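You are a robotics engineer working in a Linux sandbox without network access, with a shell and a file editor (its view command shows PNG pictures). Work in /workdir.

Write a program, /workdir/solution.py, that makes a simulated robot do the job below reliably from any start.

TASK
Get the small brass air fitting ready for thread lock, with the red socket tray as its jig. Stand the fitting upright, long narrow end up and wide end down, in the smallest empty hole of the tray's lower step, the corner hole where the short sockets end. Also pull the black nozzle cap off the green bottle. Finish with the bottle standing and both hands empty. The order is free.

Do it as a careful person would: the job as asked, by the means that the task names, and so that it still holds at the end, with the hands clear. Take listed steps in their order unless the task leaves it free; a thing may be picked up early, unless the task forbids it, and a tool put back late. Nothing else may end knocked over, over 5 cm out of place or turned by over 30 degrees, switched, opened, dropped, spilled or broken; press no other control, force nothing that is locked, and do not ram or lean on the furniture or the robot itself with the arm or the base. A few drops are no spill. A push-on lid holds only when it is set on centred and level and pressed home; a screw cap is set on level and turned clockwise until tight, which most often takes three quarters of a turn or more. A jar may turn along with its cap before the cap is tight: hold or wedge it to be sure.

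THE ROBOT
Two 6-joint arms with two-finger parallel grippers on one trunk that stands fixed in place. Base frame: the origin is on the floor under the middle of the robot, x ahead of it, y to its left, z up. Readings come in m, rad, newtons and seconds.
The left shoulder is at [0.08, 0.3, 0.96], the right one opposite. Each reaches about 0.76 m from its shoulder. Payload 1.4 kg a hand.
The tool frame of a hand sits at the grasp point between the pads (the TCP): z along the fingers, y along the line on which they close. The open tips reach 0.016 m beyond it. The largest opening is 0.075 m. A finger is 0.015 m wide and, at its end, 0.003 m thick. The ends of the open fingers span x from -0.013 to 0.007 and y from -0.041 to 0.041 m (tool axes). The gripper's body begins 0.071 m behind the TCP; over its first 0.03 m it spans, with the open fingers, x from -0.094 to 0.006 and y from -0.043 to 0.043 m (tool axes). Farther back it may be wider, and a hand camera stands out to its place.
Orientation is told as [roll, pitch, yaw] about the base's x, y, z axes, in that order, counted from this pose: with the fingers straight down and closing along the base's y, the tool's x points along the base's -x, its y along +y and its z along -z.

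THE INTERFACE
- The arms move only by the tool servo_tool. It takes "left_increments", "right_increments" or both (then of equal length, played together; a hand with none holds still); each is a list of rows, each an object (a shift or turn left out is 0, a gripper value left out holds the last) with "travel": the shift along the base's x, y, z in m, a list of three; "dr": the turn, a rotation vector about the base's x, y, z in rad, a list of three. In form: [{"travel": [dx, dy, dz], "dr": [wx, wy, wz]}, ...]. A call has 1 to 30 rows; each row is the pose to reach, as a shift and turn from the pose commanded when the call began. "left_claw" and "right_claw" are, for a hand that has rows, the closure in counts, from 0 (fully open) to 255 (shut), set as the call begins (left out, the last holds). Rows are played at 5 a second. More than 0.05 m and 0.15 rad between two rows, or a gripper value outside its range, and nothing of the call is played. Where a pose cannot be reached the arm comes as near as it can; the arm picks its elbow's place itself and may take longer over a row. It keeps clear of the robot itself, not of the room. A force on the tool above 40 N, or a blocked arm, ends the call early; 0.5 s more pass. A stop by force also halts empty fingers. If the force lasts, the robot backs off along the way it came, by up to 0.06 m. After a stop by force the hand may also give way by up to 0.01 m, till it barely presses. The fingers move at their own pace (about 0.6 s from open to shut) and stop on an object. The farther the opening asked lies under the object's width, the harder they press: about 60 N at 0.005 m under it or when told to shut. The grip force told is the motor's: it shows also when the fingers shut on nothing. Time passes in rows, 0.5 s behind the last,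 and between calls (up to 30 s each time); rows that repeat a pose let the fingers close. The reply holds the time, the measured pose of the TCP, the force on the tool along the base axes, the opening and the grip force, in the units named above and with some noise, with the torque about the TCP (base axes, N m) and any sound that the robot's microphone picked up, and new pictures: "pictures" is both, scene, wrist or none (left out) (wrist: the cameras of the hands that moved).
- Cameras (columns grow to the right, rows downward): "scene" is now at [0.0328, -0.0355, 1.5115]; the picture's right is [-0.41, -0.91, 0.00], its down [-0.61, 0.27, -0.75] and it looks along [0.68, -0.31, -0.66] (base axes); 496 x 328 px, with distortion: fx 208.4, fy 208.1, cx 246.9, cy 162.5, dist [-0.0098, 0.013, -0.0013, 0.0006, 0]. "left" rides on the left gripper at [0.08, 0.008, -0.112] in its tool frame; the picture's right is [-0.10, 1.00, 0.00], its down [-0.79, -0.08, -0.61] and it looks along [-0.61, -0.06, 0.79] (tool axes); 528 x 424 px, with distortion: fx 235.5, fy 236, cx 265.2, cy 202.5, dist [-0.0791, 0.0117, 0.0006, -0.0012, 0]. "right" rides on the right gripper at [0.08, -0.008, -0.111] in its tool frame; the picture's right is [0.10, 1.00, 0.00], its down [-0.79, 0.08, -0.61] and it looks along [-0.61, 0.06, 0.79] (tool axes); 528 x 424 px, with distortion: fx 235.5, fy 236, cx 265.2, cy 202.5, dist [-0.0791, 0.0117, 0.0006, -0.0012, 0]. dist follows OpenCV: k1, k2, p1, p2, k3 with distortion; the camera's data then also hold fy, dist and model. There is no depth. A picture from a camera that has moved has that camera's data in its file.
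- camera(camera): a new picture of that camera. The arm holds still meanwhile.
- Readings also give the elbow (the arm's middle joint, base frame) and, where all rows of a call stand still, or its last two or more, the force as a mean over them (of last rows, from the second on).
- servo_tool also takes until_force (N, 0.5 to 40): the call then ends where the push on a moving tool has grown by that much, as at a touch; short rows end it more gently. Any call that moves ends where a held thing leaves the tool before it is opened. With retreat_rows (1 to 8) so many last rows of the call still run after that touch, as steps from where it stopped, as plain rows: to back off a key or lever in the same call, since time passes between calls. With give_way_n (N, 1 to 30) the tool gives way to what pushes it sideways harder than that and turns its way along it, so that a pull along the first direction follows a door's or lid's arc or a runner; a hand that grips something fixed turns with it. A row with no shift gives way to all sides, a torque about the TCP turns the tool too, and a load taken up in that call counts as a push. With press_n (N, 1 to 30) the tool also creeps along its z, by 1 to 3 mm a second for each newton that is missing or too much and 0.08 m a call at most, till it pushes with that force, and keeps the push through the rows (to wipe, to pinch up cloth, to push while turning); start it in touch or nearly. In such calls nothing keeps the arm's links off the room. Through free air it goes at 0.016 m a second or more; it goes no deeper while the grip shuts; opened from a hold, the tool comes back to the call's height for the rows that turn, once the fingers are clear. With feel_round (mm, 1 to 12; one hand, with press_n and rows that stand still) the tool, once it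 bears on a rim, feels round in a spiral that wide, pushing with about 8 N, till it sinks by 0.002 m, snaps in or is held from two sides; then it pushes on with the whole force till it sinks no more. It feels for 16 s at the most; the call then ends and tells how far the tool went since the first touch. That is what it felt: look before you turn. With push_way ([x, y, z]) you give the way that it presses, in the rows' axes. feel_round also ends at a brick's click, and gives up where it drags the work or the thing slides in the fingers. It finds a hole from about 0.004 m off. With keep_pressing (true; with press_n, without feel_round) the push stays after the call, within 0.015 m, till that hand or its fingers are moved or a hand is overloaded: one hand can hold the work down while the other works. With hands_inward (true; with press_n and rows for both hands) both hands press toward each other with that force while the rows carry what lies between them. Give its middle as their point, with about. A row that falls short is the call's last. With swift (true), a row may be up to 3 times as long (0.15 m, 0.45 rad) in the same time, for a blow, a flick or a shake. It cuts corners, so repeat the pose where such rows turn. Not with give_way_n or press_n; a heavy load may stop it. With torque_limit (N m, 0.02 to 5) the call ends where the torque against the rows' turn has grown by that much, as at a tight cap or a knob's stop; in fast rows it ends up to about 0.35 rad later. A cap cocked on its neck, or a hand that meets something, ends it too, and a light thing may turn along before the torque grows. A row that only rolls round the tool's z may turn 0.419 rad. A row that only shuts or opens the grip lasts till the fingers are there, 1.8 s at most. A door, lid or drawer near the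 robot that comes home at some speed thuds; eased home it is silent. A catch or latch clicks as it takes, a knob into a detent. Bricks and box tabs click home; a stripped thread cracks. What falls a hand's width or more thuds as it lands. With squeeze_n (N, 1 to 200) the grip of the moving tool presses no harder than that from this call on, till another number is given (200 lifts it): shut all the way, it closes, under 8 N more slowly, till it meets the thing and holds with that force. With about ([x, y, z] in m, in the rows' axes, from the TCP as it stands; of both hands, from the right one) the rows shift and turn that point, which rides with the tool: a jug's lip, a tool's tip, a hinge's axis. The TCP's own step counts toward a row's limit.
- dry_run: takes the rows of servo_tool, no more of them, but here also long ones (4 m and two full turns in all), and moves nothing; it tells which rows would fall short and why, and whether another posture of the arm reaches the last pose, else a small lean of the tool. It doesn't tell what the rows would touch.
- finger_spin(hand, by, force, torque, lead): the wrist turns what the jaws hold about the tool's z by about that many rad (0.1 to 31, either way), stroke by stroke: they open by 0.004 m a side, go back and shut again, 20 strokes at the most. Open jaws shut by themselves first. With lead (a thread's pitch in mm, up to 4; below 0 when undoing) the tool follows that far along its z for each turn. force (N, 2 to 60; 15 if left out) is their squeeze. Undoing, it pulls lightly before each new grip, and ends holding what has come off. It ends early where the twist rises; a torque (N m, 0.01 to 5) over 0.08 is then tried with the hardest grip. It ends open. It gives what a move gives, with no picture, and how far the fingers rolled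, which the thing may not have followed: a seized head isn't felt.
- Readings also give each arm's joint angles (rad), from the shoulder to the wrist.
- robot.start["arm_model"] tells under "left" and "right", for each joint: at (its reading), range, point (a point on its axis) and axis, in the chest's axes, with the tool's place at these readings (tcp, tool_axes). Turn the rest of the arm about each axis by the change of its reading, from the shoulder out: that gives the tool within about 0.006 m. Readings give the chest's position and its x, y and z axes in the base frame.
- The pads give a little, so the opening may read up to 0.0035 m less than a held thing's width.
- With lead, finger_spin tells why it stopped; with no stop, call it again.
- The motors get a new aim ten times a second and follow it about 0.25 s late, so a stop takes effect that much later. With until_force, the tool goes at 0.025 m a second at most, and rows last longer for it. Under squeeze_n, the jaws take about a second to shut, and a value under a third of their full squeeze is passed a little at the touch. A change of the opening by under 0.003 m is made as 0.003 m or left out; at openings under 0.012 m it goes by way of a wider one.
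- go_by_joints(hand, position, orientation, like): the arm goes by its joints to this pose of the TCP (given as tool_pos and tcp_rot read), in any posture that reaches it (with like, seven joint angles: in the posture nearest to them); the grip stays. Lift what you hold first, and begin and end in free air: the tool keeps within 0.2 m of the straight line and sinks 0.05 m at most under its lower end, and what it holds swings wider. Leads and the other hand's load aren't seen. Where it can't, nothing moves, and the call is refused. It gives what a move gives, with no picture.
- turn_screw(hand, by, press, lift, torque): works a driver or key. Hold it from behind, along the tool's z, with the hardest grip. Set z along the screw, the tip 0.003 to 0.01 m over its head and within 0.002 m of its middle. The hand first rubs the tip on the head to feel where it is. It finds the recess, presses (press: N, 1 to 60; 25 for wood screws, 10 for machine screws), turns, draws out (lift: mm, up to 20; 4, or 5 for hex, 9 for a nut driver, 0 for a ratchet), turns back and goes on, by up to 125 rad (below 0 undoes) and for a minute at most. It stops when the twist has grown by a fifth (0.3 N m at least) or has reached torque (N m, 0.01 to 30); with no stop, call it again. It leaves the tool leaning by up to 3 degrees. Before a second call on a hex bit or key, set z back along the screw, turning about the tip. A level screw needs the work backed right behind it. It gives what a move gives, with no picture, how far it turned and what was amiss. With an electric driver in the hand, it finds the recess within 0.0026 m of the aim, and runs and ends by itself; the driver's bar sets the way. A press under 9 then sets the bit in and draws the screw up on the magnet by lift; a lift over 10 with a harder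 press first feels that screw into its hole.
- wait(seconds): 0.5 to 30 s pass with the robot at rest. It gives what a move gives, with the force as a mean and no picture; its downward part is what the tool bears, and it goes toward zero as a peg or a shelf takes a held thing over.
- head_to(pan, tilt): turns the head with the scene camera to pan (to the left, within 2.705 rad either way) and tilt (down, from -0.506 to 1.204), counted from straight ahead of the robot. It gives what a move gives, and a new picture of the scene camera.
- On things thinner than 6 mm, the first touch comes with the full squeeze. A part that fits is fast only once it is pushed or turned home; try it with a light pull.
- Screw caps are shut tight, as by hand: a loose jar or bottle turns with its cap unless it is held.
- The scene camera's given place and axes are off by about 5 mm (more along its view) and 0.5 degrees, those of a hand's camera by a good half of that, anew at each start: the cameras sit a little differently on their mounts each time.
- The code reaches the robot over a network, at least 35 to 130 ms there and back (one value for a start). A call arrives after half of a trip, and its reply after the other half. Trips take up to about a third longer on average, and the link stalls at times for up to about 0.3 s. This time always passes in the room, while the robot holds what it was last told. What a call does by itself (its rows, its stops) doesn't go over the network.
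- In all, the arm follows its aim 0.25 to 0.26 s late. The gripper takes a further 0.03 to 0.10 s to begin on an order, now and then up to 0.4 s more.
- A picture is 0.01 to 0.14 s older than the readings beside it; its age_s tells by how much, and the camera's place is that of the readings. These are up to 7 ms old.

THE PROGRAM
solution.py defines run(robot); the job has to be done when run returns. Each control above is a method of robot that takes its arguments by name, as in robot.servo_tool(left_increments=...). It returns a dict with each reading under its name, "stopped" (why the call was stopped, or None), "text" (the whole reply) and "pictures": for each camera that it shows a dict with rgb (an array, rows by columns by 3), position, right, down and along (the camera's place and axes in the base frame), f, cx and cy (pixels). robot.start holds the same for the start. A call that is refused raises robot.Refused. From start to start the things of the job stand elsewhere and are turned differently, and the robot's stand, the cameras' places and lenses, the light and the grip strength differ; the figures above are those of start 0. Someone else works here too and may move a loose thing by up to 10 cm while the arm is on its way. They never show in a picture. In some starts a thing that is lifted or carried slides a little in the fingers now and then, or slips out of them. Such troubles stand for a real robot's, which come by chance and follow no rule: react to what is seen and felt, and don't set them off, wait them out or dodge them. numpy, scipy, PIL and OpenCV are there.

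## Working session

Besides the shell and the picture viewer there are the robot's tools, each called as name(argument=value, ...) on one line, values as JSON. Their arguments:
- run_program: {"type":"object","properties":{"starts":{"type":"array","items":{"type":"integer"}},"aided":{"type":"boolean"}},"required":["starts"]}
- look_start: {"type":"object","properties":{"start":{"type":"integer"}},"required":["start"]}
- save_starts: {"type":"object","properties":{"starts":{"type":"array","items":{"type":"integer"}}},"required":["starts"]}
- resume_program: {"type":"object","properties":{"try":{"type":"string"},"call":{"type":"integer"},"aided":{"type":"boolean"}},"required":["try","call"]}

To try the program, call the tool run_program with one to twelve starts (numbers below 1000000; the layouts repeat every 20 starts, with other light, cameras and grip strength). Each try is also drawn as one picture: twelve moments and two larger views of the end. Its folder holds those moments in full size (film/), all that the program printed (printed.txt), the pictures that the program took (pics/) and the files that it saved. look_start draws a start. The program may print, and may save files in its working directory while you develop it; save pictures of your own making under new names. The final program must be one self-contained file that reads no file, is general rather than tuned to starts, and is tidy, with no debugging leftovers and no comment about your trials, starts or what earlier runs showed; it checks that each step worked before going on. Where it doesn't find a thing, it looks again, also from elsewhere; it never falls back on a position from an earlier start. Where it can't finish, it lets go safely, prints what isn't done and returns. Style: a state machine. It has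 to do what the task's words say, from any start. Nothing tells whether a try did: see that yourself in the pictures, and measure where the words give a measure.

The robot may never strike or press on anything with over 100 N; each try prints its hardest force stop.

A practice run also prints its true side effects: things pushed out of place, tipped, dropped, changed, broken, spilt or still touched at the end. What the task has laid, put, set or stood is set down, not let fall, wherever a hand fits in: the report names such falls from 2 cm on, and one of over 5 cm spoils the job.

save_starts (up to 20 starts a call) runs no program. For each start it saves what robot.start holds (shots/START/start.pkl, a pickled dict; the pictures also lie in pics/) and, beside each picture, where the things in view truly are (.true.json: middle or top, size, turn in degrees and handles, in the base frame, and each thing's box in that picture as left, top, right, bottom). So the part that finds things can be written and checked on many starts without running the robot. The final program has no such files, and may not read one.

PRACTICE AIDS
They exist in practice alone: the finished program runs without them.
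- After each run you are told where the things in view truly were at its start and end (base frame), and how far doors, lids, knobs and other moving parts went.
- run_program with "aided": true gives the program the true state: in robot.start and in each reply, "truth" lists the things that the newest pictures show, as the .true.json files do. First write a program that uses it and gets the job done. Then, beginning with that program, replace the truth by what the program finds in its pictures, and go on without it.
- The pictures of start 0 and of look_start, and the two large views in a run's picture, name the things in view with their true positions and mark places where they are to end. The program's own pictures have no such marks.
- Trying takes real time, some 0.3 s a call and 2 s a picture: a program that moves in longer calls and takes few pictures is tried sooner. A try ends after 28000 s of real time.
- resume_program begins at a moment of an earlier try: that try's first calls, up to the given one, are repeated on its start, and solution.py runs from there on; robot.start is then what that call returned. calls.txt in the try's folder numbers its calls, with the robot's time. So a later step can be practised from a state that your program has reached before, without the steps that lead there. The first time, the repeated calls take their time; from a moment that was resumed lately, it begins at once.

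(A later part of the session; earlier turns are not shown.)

View /workdir/pics/m0.png

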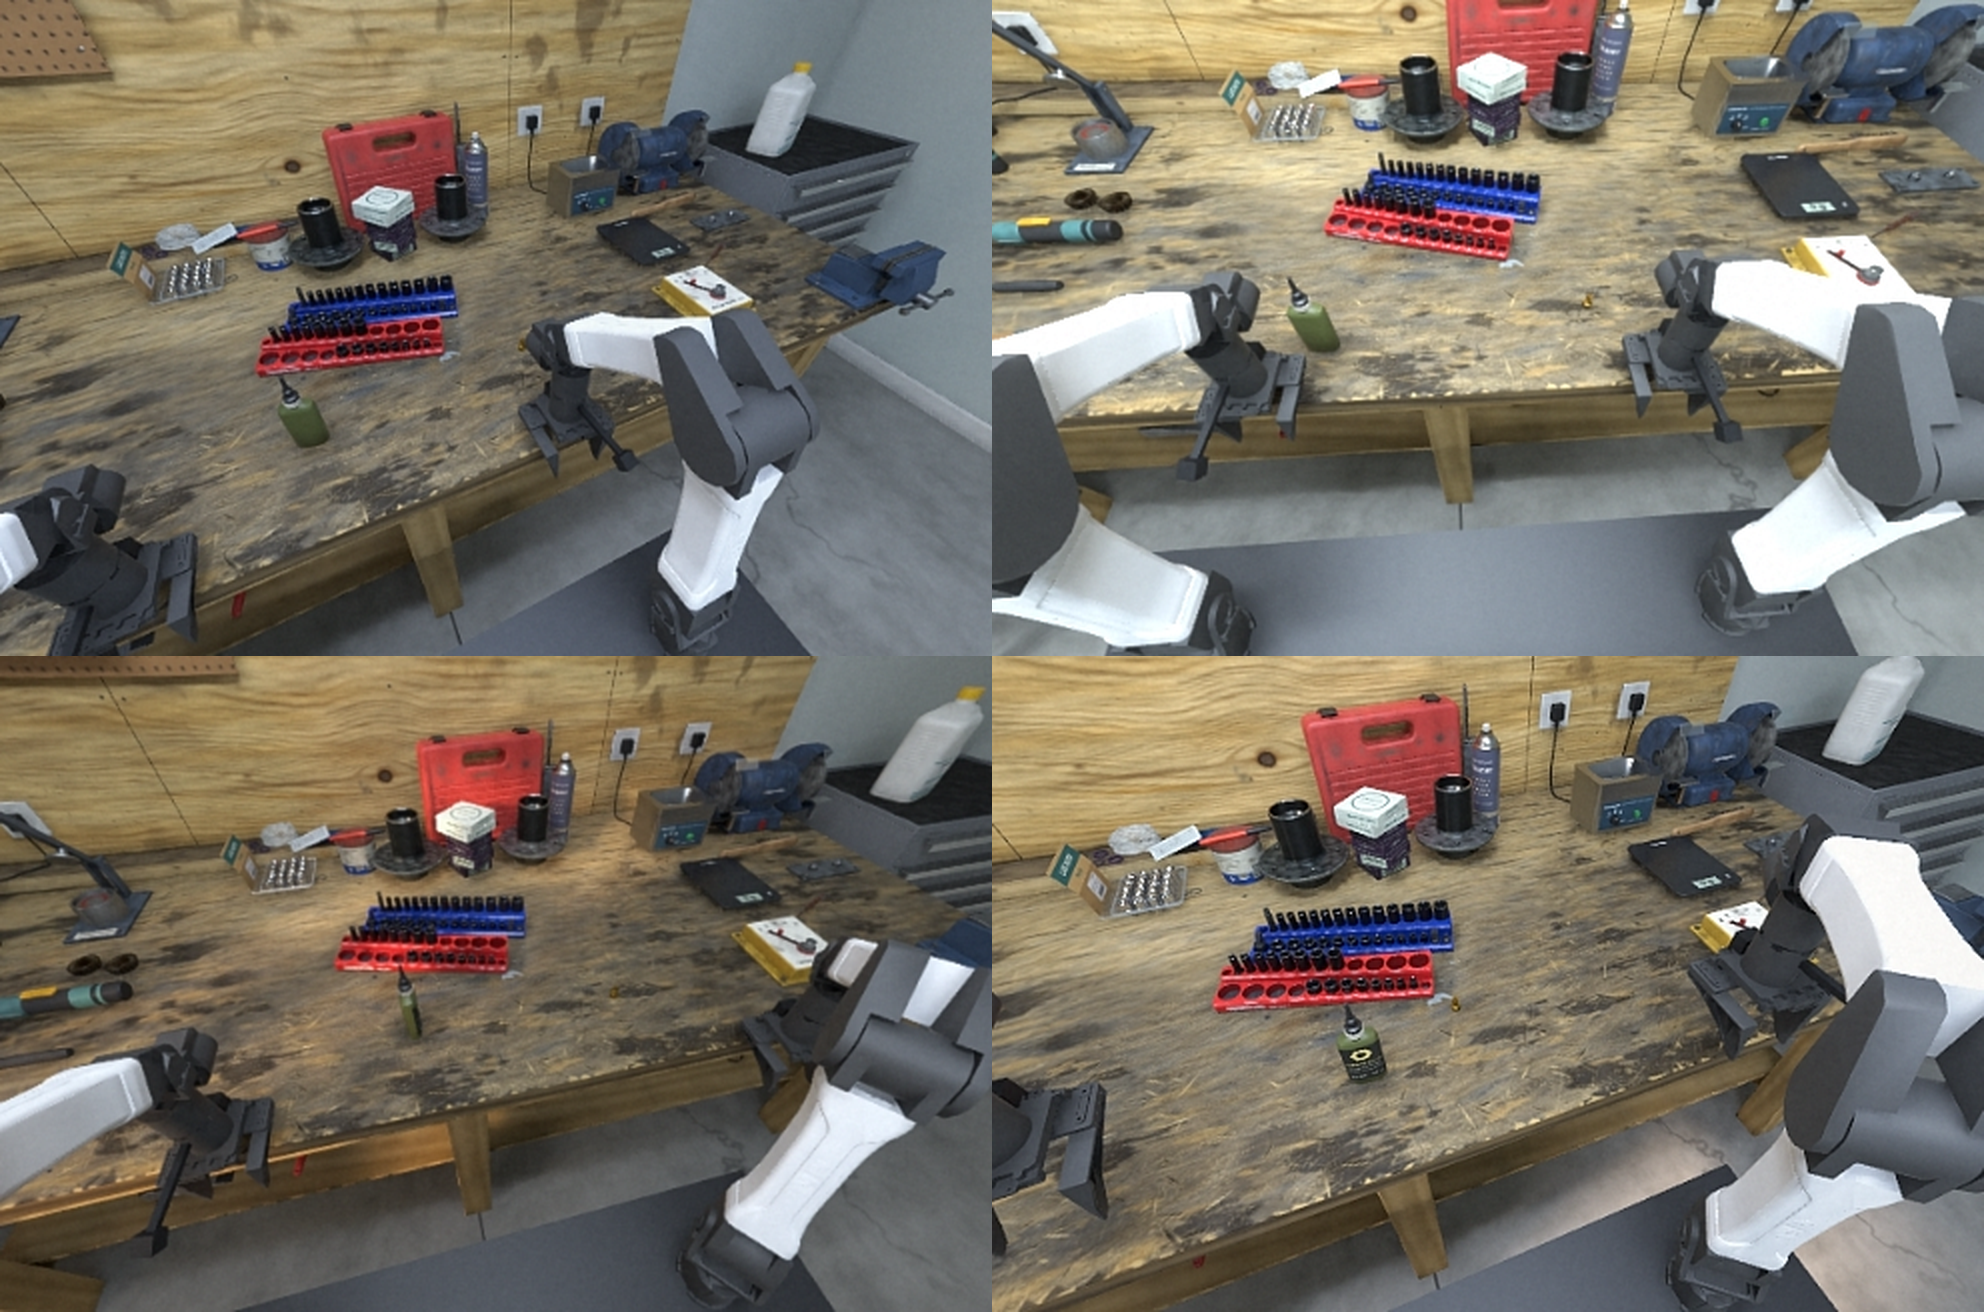

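```bash
cd /workdir; python3 -c "
from PIL import Image
import json
im=Image.new('RGB',(4*480,5*330))
for s in range(20):
    a=Image.open(f'shots/{s}/pics/000_scene.png')
    T=json.load(open(f'shots/{s}/pics/000_scene.true.json'))['things']
    b=[t for t in T if t['name']=='thread lock bottle'][0]['box']
    x0=b[0]-30;y0=b[1]-85
    im.paste(a.crop((x0,y0,x0+240,y0+165)).resize((480,330),Image.LANCZOS),((s%4)*480,(s//4)*330))
im.save('pics/m.png')
"
```

```text
(no output)
```

View /workdir/pics/m.png

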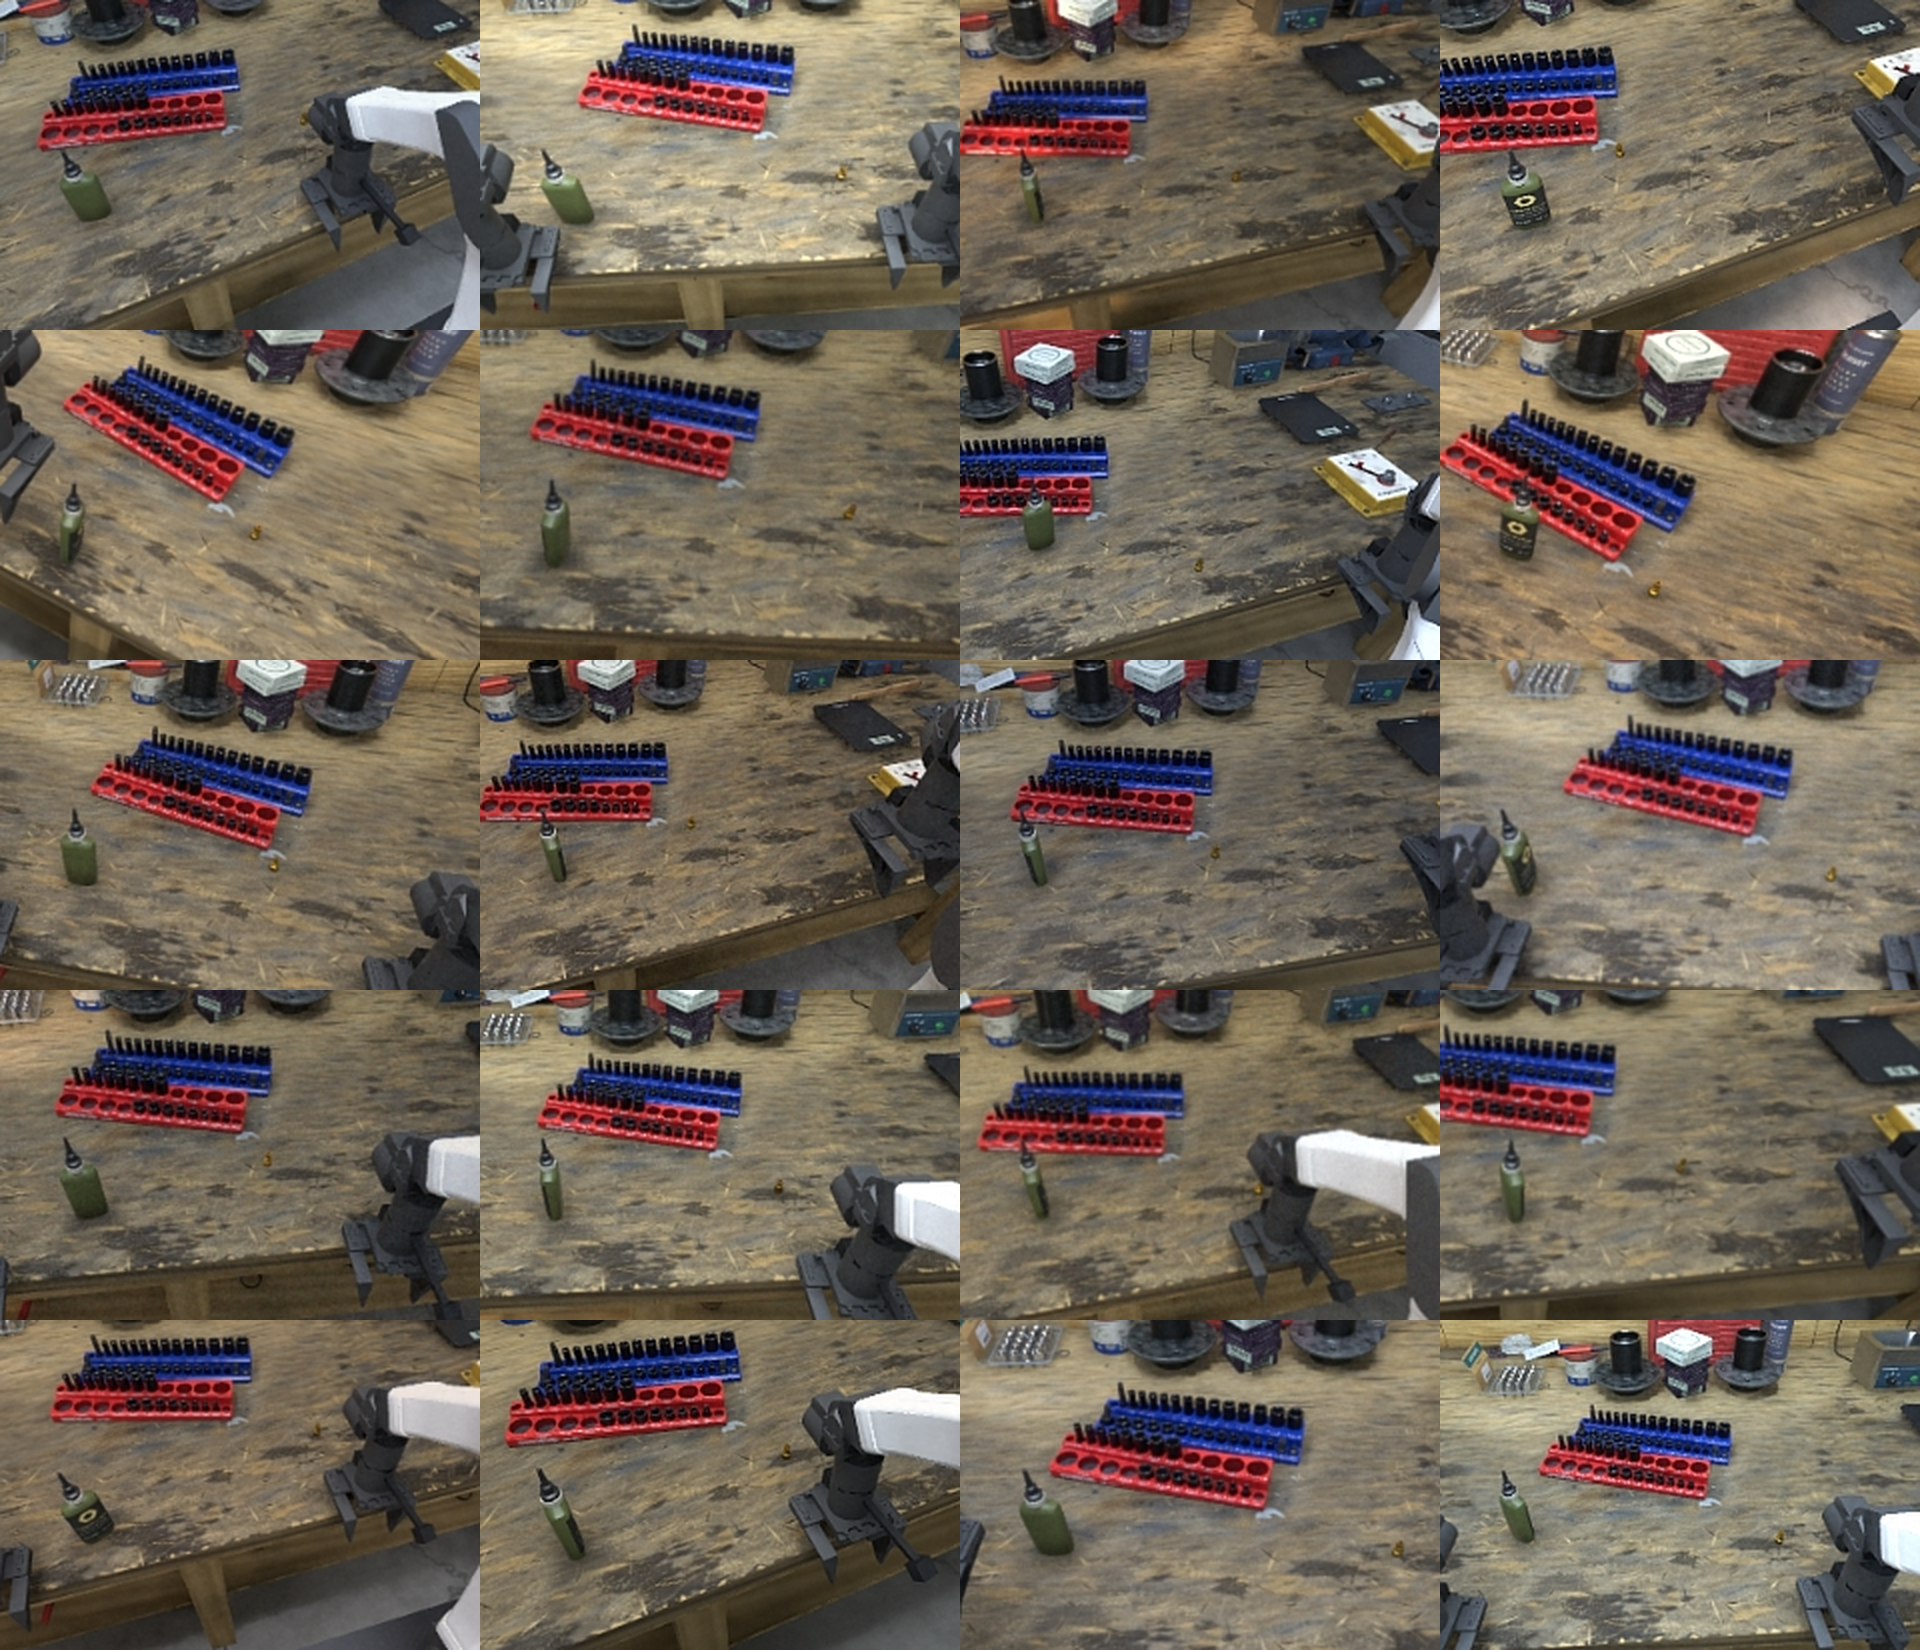

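```bash
mkdir -p /workdir/dev && cd /workdir/dev && cat > base.py <<'EOF'
import time, pickle
import numpy as np, cv2
from scipy.spatial.transform import Rotation as Rot
from scipy.optimize import least_squares

R_DOWN = np.diag([-1.0, 1.0, -1.0])
def rotvec(v): return cv2.Rodrigues(np.asarray(v, float))[0]
def logrot(R): return Rot.from_matrix(R).as_rotvec()
def tool_rot(tilt, azim, roll=0.0):
    """fingers lean `tilt` from straight down toward the heading `azim`"""
    return rotvec([0,0,azim]) @ rotvec([0,-tilt,0]) @ R_DOWN @ rotvec([0,0,roll])
class Arm:
    def __init__(s, start, side):
        m = start['arm_model'][side]
        k = [0,1,3,4,5,6]; s.k=k
        s.at = np.array(m['at'])[k]; s.lim = np.array(m['range'])[k]
        c = np.array(start['chest position'])
        s.pt = np.array(m['point'])[k] + c
        s.ax = np.array(m['axis'])[k]; s.ax /= np.linalg.norm(s.ax,axis=1)[:,None]
        s.tcp = np.array(m['tcp']) + c
        U,_,V = np.linalg.svd(np.array(m['tool_axes']).T); s.R = U@V
    def fk(s, q, full=False):
        R = np.eye(3); t = np.zeros(3); P=[]; A=[]
        for p,a,d in zip(s.pt, s.ax, q - s.at):
            P.append(R@p+t); A.append(R@a)
            Q = rotvec(a*d); t = t + R@(p - Q@p); R = R@Q
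        out = (R@s.tcp+t, R@s.R)
        return out + (np.array(P), np.array(A)) if full else out
    def ik(s, p, R, q=None):
        q = s.at.copy() if q is None else q.copy()
        lo = s.lim[:,0].copy(); lo[2]=0.3
        for i in range(60):
            pp,RR,P,A = s.fk(q, True)
            e = np.r_[p-pp, 0.2*cv2.Rodrigues(R@RR.T)[0].ravel()]
            if np.linalg.norm(e) < 1e-4: break
            J = np.r_[np.cross(A, pp-P).T, 0.2*A.T]
            d = J.T@np.linalg.solve(J@J.T+1e-4*np.eye(6), e)
            q = np.clip(q + d*min(1,0.4/np.abs(d).max()), lo, s.lim[:,1])
        return q, np.linalg.norm(e)
EOF
python3 -c "
from base import *
st=pickle.load(open('../shots/0/start.pkl','rb'))
a=Arm(st,'right')
print(a.R)
np.set_printoptions(precision=2,suppress=True)
for h in [(0.687,-0.126),(0.637,-0.176),(0.587,0.024),(0.587,-0.176),(0.43,-0.33)]:
  az=np.arctan2(h[1]+0.3,h[0]-0.06)
  for t in [20,30,35,40,45,50,55]:
    q,e=a.ik(np.r_[h,0.95],tool_rot(np.radians(t),az))
    if e<1e-3: print(h,t,q,round(e,4))
  for da in range(-90,91,15):
   for t in [10,20,30,40,50]:
    for r in (1,-1):
     q0=a.at.copy();q0[5]=r*1.9
     q,e=a.ik(np.r_[h,0.95],tool_rot(np.radians(t),az+np.radians(da),np.pi),q0)
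     if e<1e-3 and h[0]>0.5: print('flip',h,da,t,q)
"

```

```text
[[-9.99971872e-01 -7.89969992e-05  7.49995143e-03]
 [-1.20994239e-04  9.99984316e-01 -5.59937970e-03]
 [-7.49939146e-03 -5.60012966e-03 -9.99956198e-01]]
(0.687, -0.126) 50 [ 0.27  1.03  0.62  0.62  1.57 -0.  ] 0.0
(0.687, -0.126) 55 [ 0.27  0.9   0.91  0.37  1.57 -0.  ] 0.0
(0.637, -0.176) 35 [ 0.21  1.06  0.42  1.05  1.57 -0.  ] 0.0001
(0.637, -0.176) 40 [ 0.21  0.85  0.84  0.75  1.57 -0.  ] 0.0
(0.637, -0.176) 45 [ 0.21  0.75  1.08  0.53  1.57 -0.  ] 0.0001
(0.637, -0.176) 50 [ 0.21  0.67  1.26  0.34  1.57 -0.  ] 0.0
(0.637, -0.176) 55 [ 0.21  0.61  1.41  0.16  1.57 -0.  ] 0.0
flip (0.637, -0.176) -60 50 [ 0.47  1.1   0.65  1.08  2.4  -1.97]
flip (0.637, -0.176) 60 50 [-0.05  1.1   0.65  1.09  0.74  1.97]
(0.587, 0.024) 45 [ 0.55  0.92  0.77  0.67  1.57 -0.  ] 0.0
(0.587, 0.024) 50 [ 0.55  0.81  1.02  0.44  1.57 -0.  ] 0.0
(0.587, 0.024) 55 [ 0.55  0.73  1.2   0.24  1.57 -0.  ] 0.0
(0.587, -0.176) 30 [0.23 0.8  0.86 0.95 1.57 0.  ] 0.0
(0.587, -0.176) 35 [0.23 0.69 1.09 0.75 1.57 0.  ] 0.0001
(0.587, -0.176) 40 [0.23 0.6  1.27 0.57 1.57 0.  ] 0.0
(0.587, -0.176) 45 [ 0.23  0.53  1.43  0.4   1.57 -0.  ] 0.0
(0.587, -0.176) 50 [ 0.23  0.47  1.57  0.23  1.57 -0.  ] 0.0
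(0.587, -0.176) 55 [ 0.23  0.43  1.69  0.06  1.57 -0.  ] 0.0
flip (0.587, -0.176) -60 20 [ 0.4   1.05  0.47  1.5   1.9  -1.94]
flip (0.587, -0.176) -60 30 [ 0.45  0.91  0.82  1.25  2.07 -1.92]
flip (0.587, -0.176) -60 40 [ 0.48  0.85  1.01  1.06  2.24 -1.92]
flip (0.587, -0.176) -60 50 [ 0.51  0.83  1.16  0.88  2.41 -1.94]
flip (0.587, -0.176) 60 20 [0.06 1.05 0.47 1.5  1.24 1.94]
flip (0.587, -0.176) 60 30 [0.02 0.91 0.81 1.25 1.07 1.92]
flip (0.587, -0.176) 60 40 [-0.02  0.85  1.01  1.06  0.9   1.92]
flip (0.587, -0.176) 60 50 [-0.05  0.83  1.16  0.88  0.73  1.94]
(0.43, -0.33) 20 [-0.08  0.23  1.69  0.88  1.57  0.  ] 0.0
(0.43, -0.33) 30 [-0.08  0.08  1.9   0.64  1.57  0.  ] 0.0
(0.43, -0.33) 35 [-0.08  0.01  2.01  0.51  1.57  0.  ] 0.0
(0.43, -0.33) 40 [-0.08 -0.05  2.11  0.39  1.57  0.  ] 0.0001
(0.43, -0.33) 45 [-0.08 -0.11  2.21  0.26  1.57  0.  ] 0.0
(0.43, -0.33) 50 [-0.08 -0.16  2.31  0.13  1.57  0.  ] 0.0
(0.43, -0.33) 55 [-0.08 -0.21  2.4  -0.01  1.57  0.  ] 0.0
```

```bash
cd /workdir/dev && cat > hand.py <<'EOF'
LOG = []
class Hand:
    def __init__(s, robot, side):
        s.r = robot; s.side = side; s.arm = Arm(robot.start, side); s.take(robot.start)
        s.cp, s.cR = s.p.copy(), s.R.copy()
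    def take(s, rep):
        s.rep = rep
        s.p = np.array(rep[s.side+'_tool_pos'], float)
        s.R = Rot.from_euler('xyz', rep[s.side+'_tcp_rot']).as_matrix() @ R_DOWN
        s.q = np.array(rep[s.side+'_joint angles'])[[0,1,3,4,5,6]]
        LOG.append(rep)
    def step(s, d, w=(0,0,0), speed=0.03, hold=1, **kw):
        d = np.asarray(d,float); w = np.asarray(w,float)
        n = int(max(1, np.ceil(np.linalg.norm(d)/speed), np.ceil(np.linalg.norm(w)/0.1)))
        rows = [{'travel': list(map(float,d*min(i,n)/n)), 'dr': list(map(float,w*min(i,n)/n))} for i in range(1,n+1+hold)]
        rep = s.r.servo_tool(**{s.side+'_increments': rows}, **kw)
        s.cp = s.cp + d; s.cR = rotvec(w)@s.cR
        s.take(rep)
        return rep
    def goto(s, p, R=None, **kw):
        R = s.cR if R is None else R
        rep = s.step(np.asarray(p)-s.cp, logrot(R@s.cR.T), **kw)
        print(s.side, 'goto', np.round(p,3), 'err mm', np.round((s.p-p)*1e3,1), 'rot', np.round(np.degrees(logrot(s.R@R.T)),1), 'F', rep[s.side+'_wrist_force'], rep['stopped'])
        return rep
def truth(rep, name):
    for t in rep['truth']:
        if t['name'] == name: return t
EOF
cat > ex1.py <<'EOF'
def run(robot):
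    print(robot.start['truth'])
    L, R = Hand(robot,'left'), Hand(robot,'right')
    d = np.radians
    fit = np.array(truth(robot.start,'brass air fitting')['centre'])
    hole = np.array(truth(robot.start,'red tray front row 1/4 hole')['top'])
    bot = np.array(truth(robot.start,'thread lock bottle')['centre'])
    for h in (L,R): h.goto(np.r_[h.cp[:2],1.05])
    def az(p, h): return np.arctan2(p[1]-(0.3 if h is L else -0.3), p[0]-0.06)
    def u(a): return np.array([np.cos(a),np.sin(a),0])
    a = az(fit,R)
    for tilt, back, up in [(0,0.06,0.09),(20,0.05,0.07),(45,0.05,0.06),(45,0.03,0.04),(45,0.0,0.06)]:
        rep = R.goto(fit-back*u(a)+[0,0,up], tool_rot(d(tilt),a), pictures='wrist')
    print(rep['text'])
    a = az(hole,R)
    for tilt, back, up in [(45,0.12,0.12),(10,0.15,0.08),(25,0.08,0.08),(45,0.0,0.1),(45,0.0,0.06),(45,0.04,0.06)]:
        R.goto(hole-back*u(a)+[0,0,up], tool_rot(d(tilt),a), pictures='wrist')
    R.goto([0.4,-0.3,1.05], tool_rot(d(45),0))
    a = az(bot,L)
    for tilt, back, up in [(20,0.14,0.1),(45,0.1,0.08),(70,0.08,0.06),(70,0.05,0.01)]:
        L.goto(bot-back*u(a)+[0,0,up], tool_rot(d(tilt),a), pictures='both')
    pickle.dump(LOG, open('log.pkl','wb'))
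EOF
cat base.py hand.py ex1.py > ../solution.py
```

```text
(no output)
```

run_program(starts=[1], aided=true)

```text
start 1: the program ran to its end; ended at 31 s after 18 calls; force stops 0; side effects: none; picture: runs/002_start1/film.png
truly, at the start (base frame, m): brass air fitting middle [0.503, -0.213, 0.913], turned 67.0 degrees; red tray front row 1/4 hole top [0.637, -0.076, 0.904], turned -105.0 degrees; thread lock bottle middle [0.446, 0.231, 0.975], turned 88.0 degrees; nozzle cap middle [0.446, 0.231, 1.039], turned 88.0 degrees; short socket middle [0.643, -0.056, 0.917], turned -111.0 degrees; short socket middle [0.649, -0.036, 0.917], turned -131.0 degrees; short socket middle [0.691, 0.104, 0.918], turned -103.0 degrees; short socket middle [0.683, 0.076, 0.918], turned -105.0 degrees; tester hex middle [0.503, -0.688, 0.95], turned to 0.0 degrees (shut 0.0, open 60.0); red peak pointer middle [0.548, -0.667, 0.946], turned to 0.0 degrees (shut 0.0, open 62.0); short socket middle [0.675, 0.05, 0.918], turned -109.0 degrees; short socket middle [0.654, -0.016, 0.917], turned -107.0 degrees
truly, at the end (base frame, m): brass air fitting middle [0.503, -0.213, 0.913], turned 67.0 degrees; red tray front row 1/4 hole top [0.637, -0.076, 0.904], turned -105.0 degrees; thread lock bottle middle [0.446, 0.231, 0.975], turned 88.0 degrees; nozzle cap middle [0.446, 0.231, 1.039], turned 88.0 degrees; short socket middle [0.691, 0.104, 0.918], turned -103.0 degrees; short socket middle [0.683, 0.076, 0.918], turned -105.0 degrees; short socket middle [0.675, 0.05, 0.918], turned -109.0 degrees; short socket middle [0.668, 0.026, 0.918], turned -35.0 degrees; socket tray middle [0.704, 0.082, 0.919], turned -105.0 degrees; short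 socket middle [0.66, 0.005, 0.917], turned -139.0 degrees; deep socket middle [0.744, 0.136, 0.935], turned 65.0 degrees; deep socket middle [0.736, 0.112, 0.935], turned -83.0 degrees; deep socket middle [0.752, 0.158, 0.935], turned 25.0 degrees; short socket middle [0.654, -0.016, 0.917], turned -107.0 degrees; deep socket middle [0.728, 0.085, 0.935], turned -113.0 degrees; deep socket middle [0.758, 0.179, 0.935], turned 95.0 degrees
truly, parts that move: tester hex turns from 0 (shut) to 60 (open) degrees: 0 at the start, 0 to 0 on the way, 0 at the end; red peak pointer turns from 0 (shut) to 62 (open) degrees: 0 at the start, 0 to 0 on the way, 0 at the end
 0.4, -5.1] None
right goto [ 0.444 -0.225  1.003] err mm [-21.8 -14.1  -6.7] rot [ 0.3 -0.9 -2.1] F [2.3, 0.0, 1.9] None
right goto [ 0.454 -0.223  0.983] err mm [-21.6 -13.7 -12.5] rot [ 0.6  0.2 -1.9] F [4.5, 0.4, 2.1] None
right goto [ 0.454 -0.223  0.973] err mm [-22.9 -13.3 -10.6] rot [ 1.   0.2 -1.2] F [3.7, 0.9, 0.9] None
right goto [ 0.474 -0.219  0.953] err mm [-26.1 -14.7 -10.9] rot [ 1.   0.3 -1.2] F [-3.3, -0.3, 0.4] None
right goto [ 0.503 -0.213  0.973] err mm [-24.2 -13.9  -9.8] rot [ 1.2 -0.6 -1.1] F [-3.7, -0.8, -1.4] None
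t: 11.3
left_tool_pos: [0.3038, 0.3018, 1.0325]
left_tcp_rot: [0.009, 0.0, -0.003]
left_wrist_force: [-2.3, 0.3, -1.4]
left_torque: [-0.03, -0.04, 0.02]
left_opening: 0.075
left_gripper_force: 0.1
left_joint angles: [-0.002, 0.079, 0.0, 1.534, 1.529, 1.58, -0.005]
left_elbow: [0.1011, 0.3001, 1.2232]
right_tool_pos: [0.4788, -0.2269, 0.9632]
right_tcp_rot: [0.026, -0.8, 0.156]
right_wrist_force: [-3.7, -0.8, -1.4]
right_torque: [-0.03, -0.08, 0.03]
right_opening: 0.075
right_gripper_force: 0.1
right_joint angles: [0.166, 0.07, 0.0, 1.984, 0.286, 1.552, 0.007]
right_elbow: [0.0979, -0.294, 1.223]
right joints allow a turn about the tool's z of: [2.094, -2.094]
chest position: [-0.0001, 0.0001, 0.96]
chest axes: [[1.0, 0.0, 0.0], [0.0, 1.0, 0.0], [0.0, 0.0, 1.0]]
head pan, tilt: [-0.066, 0.935]
right goto [ 0.525 -0.119  1.024] err mm [-23.9 -12.2  -8.7] rot [ 1.7 -0.2 -1.1] F [-6.0, -3.6, -2.8] None
right goto [ 0.497 -0.13   0.984] err mm [-24.  -13.3  -7.5] rot [ 0.9 -0.9 -1.7] F [-4.0, -1.3, -1.2] None
right goto [ 0.562 -0.105  0.984] err mm [-23.7 -14.7  -5.4] rot [ 1.  -0.3 -1.7] F [4.5, 1.7, 2.0] None
right goto [ 0.637 -0.076  1.004] err mm [-24.9 -14.9 -10.4] rot [ 1.1  0.6 -1.3] F [-1.8, -1.0, -0.4] None
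right goto [ 0.637 -0.076  0.964] err mm [-22.3 -14.2 -16. ] rot [ 1.   0.8 -1.5] F [6.4, 1.8, 1.4] None
right goto [ 0.6   -0.09   0.964] err mm [-21.5 -14.5 -14.7] rot [ 1.1  0.7 -1.6] F [9.1, 3.7, 1.2] None
right goto [ 0.4  -0.3   1.05] err mm [-19.3 -13.2  -8.5] rot [ 1.2 -0.9 -1.6] F [2.9, 1.3, 2.2] None
left goto [0.308 0.256 1.075] err mm [  0.9  -0.1 -15.6] rot [-0.2  0.  -0. ] F [1.9, 1.1, 2.0] None
left goto [0.348 0.249 1.055] err mm [ -0.1   0.2 -16.6] rot [-0.1  0.2  0. ] F [3.2, -0.9, 3.0] None
left goto [0.367 0.245 1.035] err mm [ -0.    0.7 -14.3] rot [-0.2  0.   0. ] F [2.0, -0.3, 1.9] None
left goto [0.397 0.24  0.985] err mm [  0.4   0.8 -11.9] rot [-0.3 -0.4  0. ] F [-0.8, -1.2, 1.4] None
```

```bash
cd /workdir; ls runs/002_start1 runs/002_start1/pics; head -c 3500 runs/002_start1/printed.txt | tail -c 1200; cat runs/002_start1/calls.txt | head -8 | cut -c1-400
cat > dev/mont.py <<'EOF'
import sys,glob
from PIL import Image, ImageDraw
def mont(files,out,cols=3,scale=1.0,crop=None):
    ims=[Image.open(f).convert('RGB') for f in files]
    if crop: ims=[i.crop(crop) for i in ims]
    w=int(max(i.width for i in ims)*scale);h=int(max(i.height for i in ims)*scale)
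    M=Image.new('RGB',(w*cols,h*((len(ims)+cols-1)//cols)))
    for k,(i,f) in enumerate(zip(ims,files)):
        i=i.resize((int(i.width*scale),int(i.height*scale)),Image.LANCZOS)
        ImageDraw.Draw(i).text((3,3),'/'.join(f.split('/')[-3:]),fill=(255,255,0))
        M.paste(i,((k%cols)*w,(k//cols)*h))
    M.save(out)
if __name__=='__main__':
    cols=int(sys.argv[1]);scale=float(sys.argv[2]);args=sys.argv[3:];crop=None
    if ',' in args[0]: crop=tuple(map(int,args[0].split(',')));args=args[1:]
    mont(args,'/workdir/pics/m.png',cols,scale,crop)
EOF
python3 dev/mont.py 4 0.9 $(ls runs/002_start1/pics/*right.png | tail -n +2| head -11)
```

```text
runs/002_start1:
calls.txt
film
film.png
log.pkl
pics
printed.txt
solution.py

runs/002_start1/pics:
000_left.json
000_left.png
000_right.json
000_right.png
000_scene.json
000_scene.png
003_right.json
003_right.png
005_right.json
005_right.png
006_right.json
006_right.png
007_right.json
007_right.png
008_right.json
008_right.png
010_right.json
010_right.png
011_right.json
011_right.png
012_right.json
012_right.png
014_right.json
014_right.png
015_right.json
015_right.png
016_right.json
016_right.png
019_left.json
019_left.png
019_scene.json
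019_scene.png
020_left.json
020_left.png
020_scene.json
020_scene.png
021_left.json
021_left.png
021_scene.json
021_scene.png
022_left.json
022_left.png
022_scene.json
022_scene.png
 [3.7, 0.9, 0.9] None
right goto [ 0.474 -0.219  0.953] err mm [-26.1 -14.7 -10.9] rot [ 1.   0.3 -1.2] F [-3.3, -0.3, 0.4] None
right goto [ 0.503 -0.213  0.973] err mm [-24.2 -13.9  -9.8] rot [ 1.2 -0.6 -1.1] F [-3.7, -0.8, -1.4] None
t: 11.3
left_tool_pos: [0.3038, 0.3018, 1.0325]
left_tcp_rot: [0.009, 0.0, -0.003]
left_wrist_force: [-2.3, 0.3, -1.4]
left_torque: [-0.03, -0.04, 0.02]
left_opening: 0.075
left_gripper_force: 0.1
left_joint angles: [-0.002, 0.079, 0.0, 1.534, 1.529, 1.58, -0.005]
left_elbow: [0.1011, 0.3001, 1.2232]
right_tool_pos: [0.4788, -0.2269, 0.9632]
right_tcp_rot: [0.026, -0.8, 0.156]
right_wrist_force: [-3.7, -0.8, -1.4]
right_torque: [-0.03, -0.08, 0.03]
right_opening: 0.075
right_gripper_force: 0.1
right_joint angles: [0.166, 0.07, 0.0, 1.984, 0.286, 1.552, 0.007]
right_elbow: [0.0979, -0.294, 1.223]
right joints allow a turn about the tool's z of: [2.094, -2.094]
chest position: [-0.0001, 0.0001, 0.96]
chest axes: [[1.0, 0.0, 0.0], [0.0, 1.0, 0.0], [0.0, 0.0, 1.0]]
head pan, tilt: [-0.066, 0.935]
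right goto [ 0.525 -0.119  1.024] err mm [-23.9 -12.2  -8.7] rot [ 1.7 -0.2 -1.1] F [-6.0, -3.6, -2.8] None
right goto [ 0.497 -0.13   0.984] err mm [-24.  -131 1.8 s servo_tool
2 3.6 s servo_tool
3 5.5 s servo_tool
4 7.1 s servo_tool
5 9.0 s servo_tool
6 10.1 s servo_tool
7 11.3 s servo_tool
8 13.0 s servo_tool
```

View /workdir/pics/m.png

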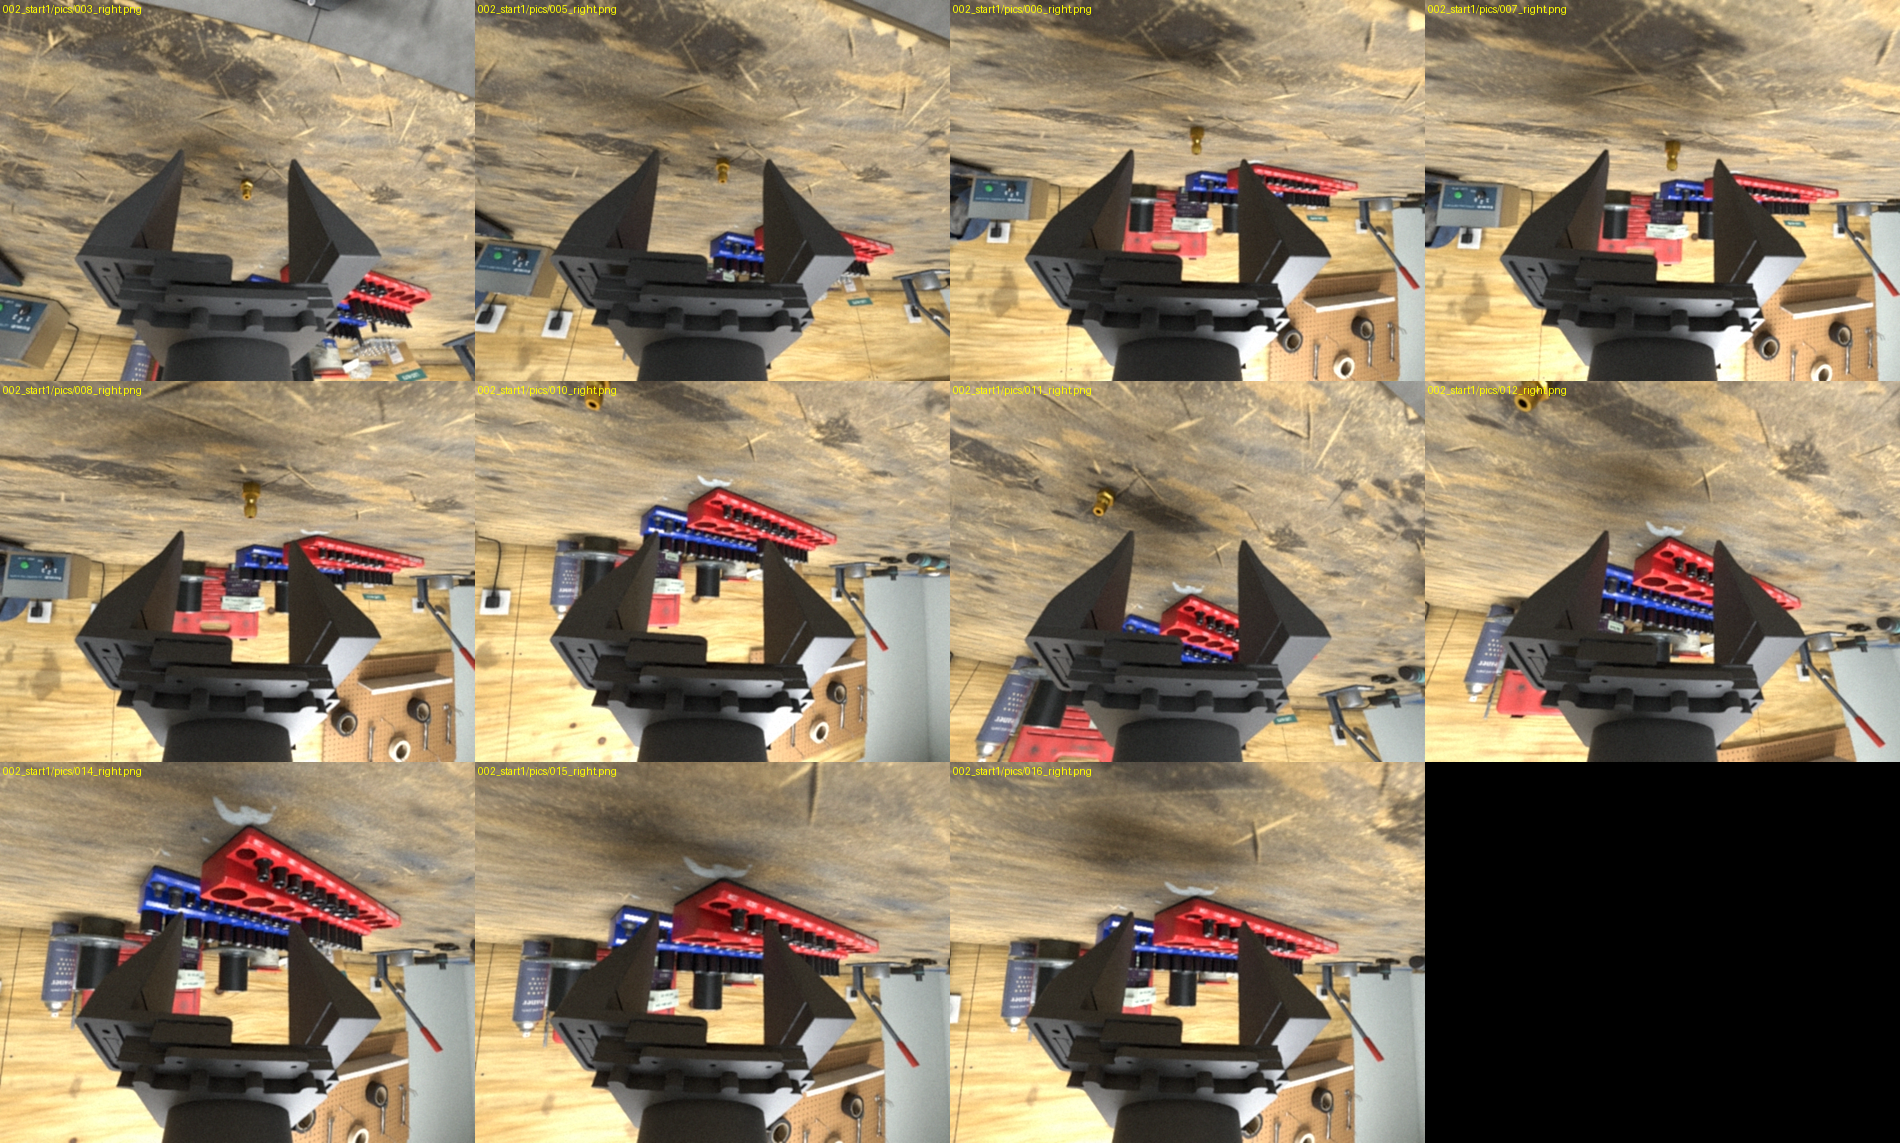

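```bash
cd /workdir; python3 -c "
import pickle
L=pickle.load(open('runs/002_start1/log.pkl','rb'))
print(L[4]['text']); print([k for k in L[4]])
from PIL import Image
P='runs/002_start1/pics/'
M=Image.new('RGB',(1800,1300))
M.paste(Image.open(P+'014_right.png').crop((140,40,460,240)).rotate(180).resize((1280,800),Image.BICUBIC),(0,0))
M.paste(Image.open(P+'008_right.png').crop((255,100,305,165)).rotate(180).resize((500,650),Image.BICUBIC),(1290,0))
M.paste(Image.open(P+'011_right.png').crop((145,110,195,165)).rotate(180).resize((500,550),Image.BICUBIC),(1290,660))
M.paste(Image.open(P+'015_right.png').crop((200,110,400,210)).rotate(180).resize((1000,500),Image.BICUBIC),(0,800))
M.save('pics/m.png')
"
python3 dev/mont.py 4 0.9 runs/002_start1/pics/0{19,20,21,22}_left.png runs/002_start1/pics/0{19,20,21,22}_scene.png; mv pics/m.png pics/m2.png;python3 -c "
from PIL import Image
P='/workdir/runs/002_start1/pics/'
M=Image.new('RGB',(1800,1300))
M.paste(Image.open(P+'014_right.png').crop((140,40,460,240)).rotate(180).resize((1280,800),Image.BICUBIC),(0,0))
M.paste(Image.open(P+'008_right.png').crop((255,100,305,165)).rotate(180).resize((500,650),Image.BICUBIC),(1290,0))
M.paste(Image.open(P+'011_right.png').crop((145,110,195,165)).rotate(180).resize((500,550),Image.BICUBIC),(1290,660))
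M.paste(Image.open(P+'015_right.png').crop((200,110,400,210)).rotate(180).resize((1000,500),Image.BICUBIC),(0,800))
M.save('/workdir/pics/m.png')
"
```

```text
t: 5.5
left_tool_pos: [0.3036, 0.3018, 1.0324]
left_tcp_rot: [0.009, 0.002, -0.003]
left_wrist_force: [-2.4, -0.9, -3.0]
left_torque: [0.02, -0.01, 0.01]
left_opening: 0.075
left_gripper_force: 0.1
left_joint angles: [-0.002, 0.079, 0.0, 1.534, 1.529, 1.58, -0.005]
left_elbow: [0.1011, 0.3001, 1.2232]
right_tool_pos: [0.4223, -0.2387, 0.9963]
right_tcp_rot: [0.003, -0.017, 0.157]
right_wrist_force: [2.3, 0.0, 1.9]
right_torque: [0.02, 0.03, -0.03]
right_opening: 0.075
right_gripper_force: 0.1
right_joint angles: [0.164, 0.564, 0.0, 1.031, 1.529, 1.567, 0.009]
right_elbow: [0.2191, -0.274, 1.183]
right hand out of reach, approached as far as the arm can: row 6 (row 6: joint 4 at its end (1 is at the shoulder); short by 0.027 m and 0.035 rad)
right joints allow a turn about the tool's z of: [2.094, -2.094]
chest position: [-0.0001, 0.0001, 0.96]
chest axes: [[1.0, 0.0, 0.0], [0.0, 1.0, 0.0], [0.0, 0.0, 1.0]]
head pan, tilt: [-0.066, 0.935]
['stopped', 'text', 't', 'left_tool_pos', 'left_tcp_rot', 'left_wrist_force', 'left_torque', 'left_opening', 'left_gripper_force', 'left_joint angles', 'left_elbow', 'right_tool_pos', 'right_tcp_rot', 'right_wrist_force', 'right_torque', 'right_opening', 'right_gripper_force', 'right_joint angles', 'right_elbow', 'right hand out of reach, approached as far as the arm can', "right joints allow a turn about the tool's z of", 'chest position', 'chest axes', 'head pan, tilt', 'truth', 'pictures']
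```

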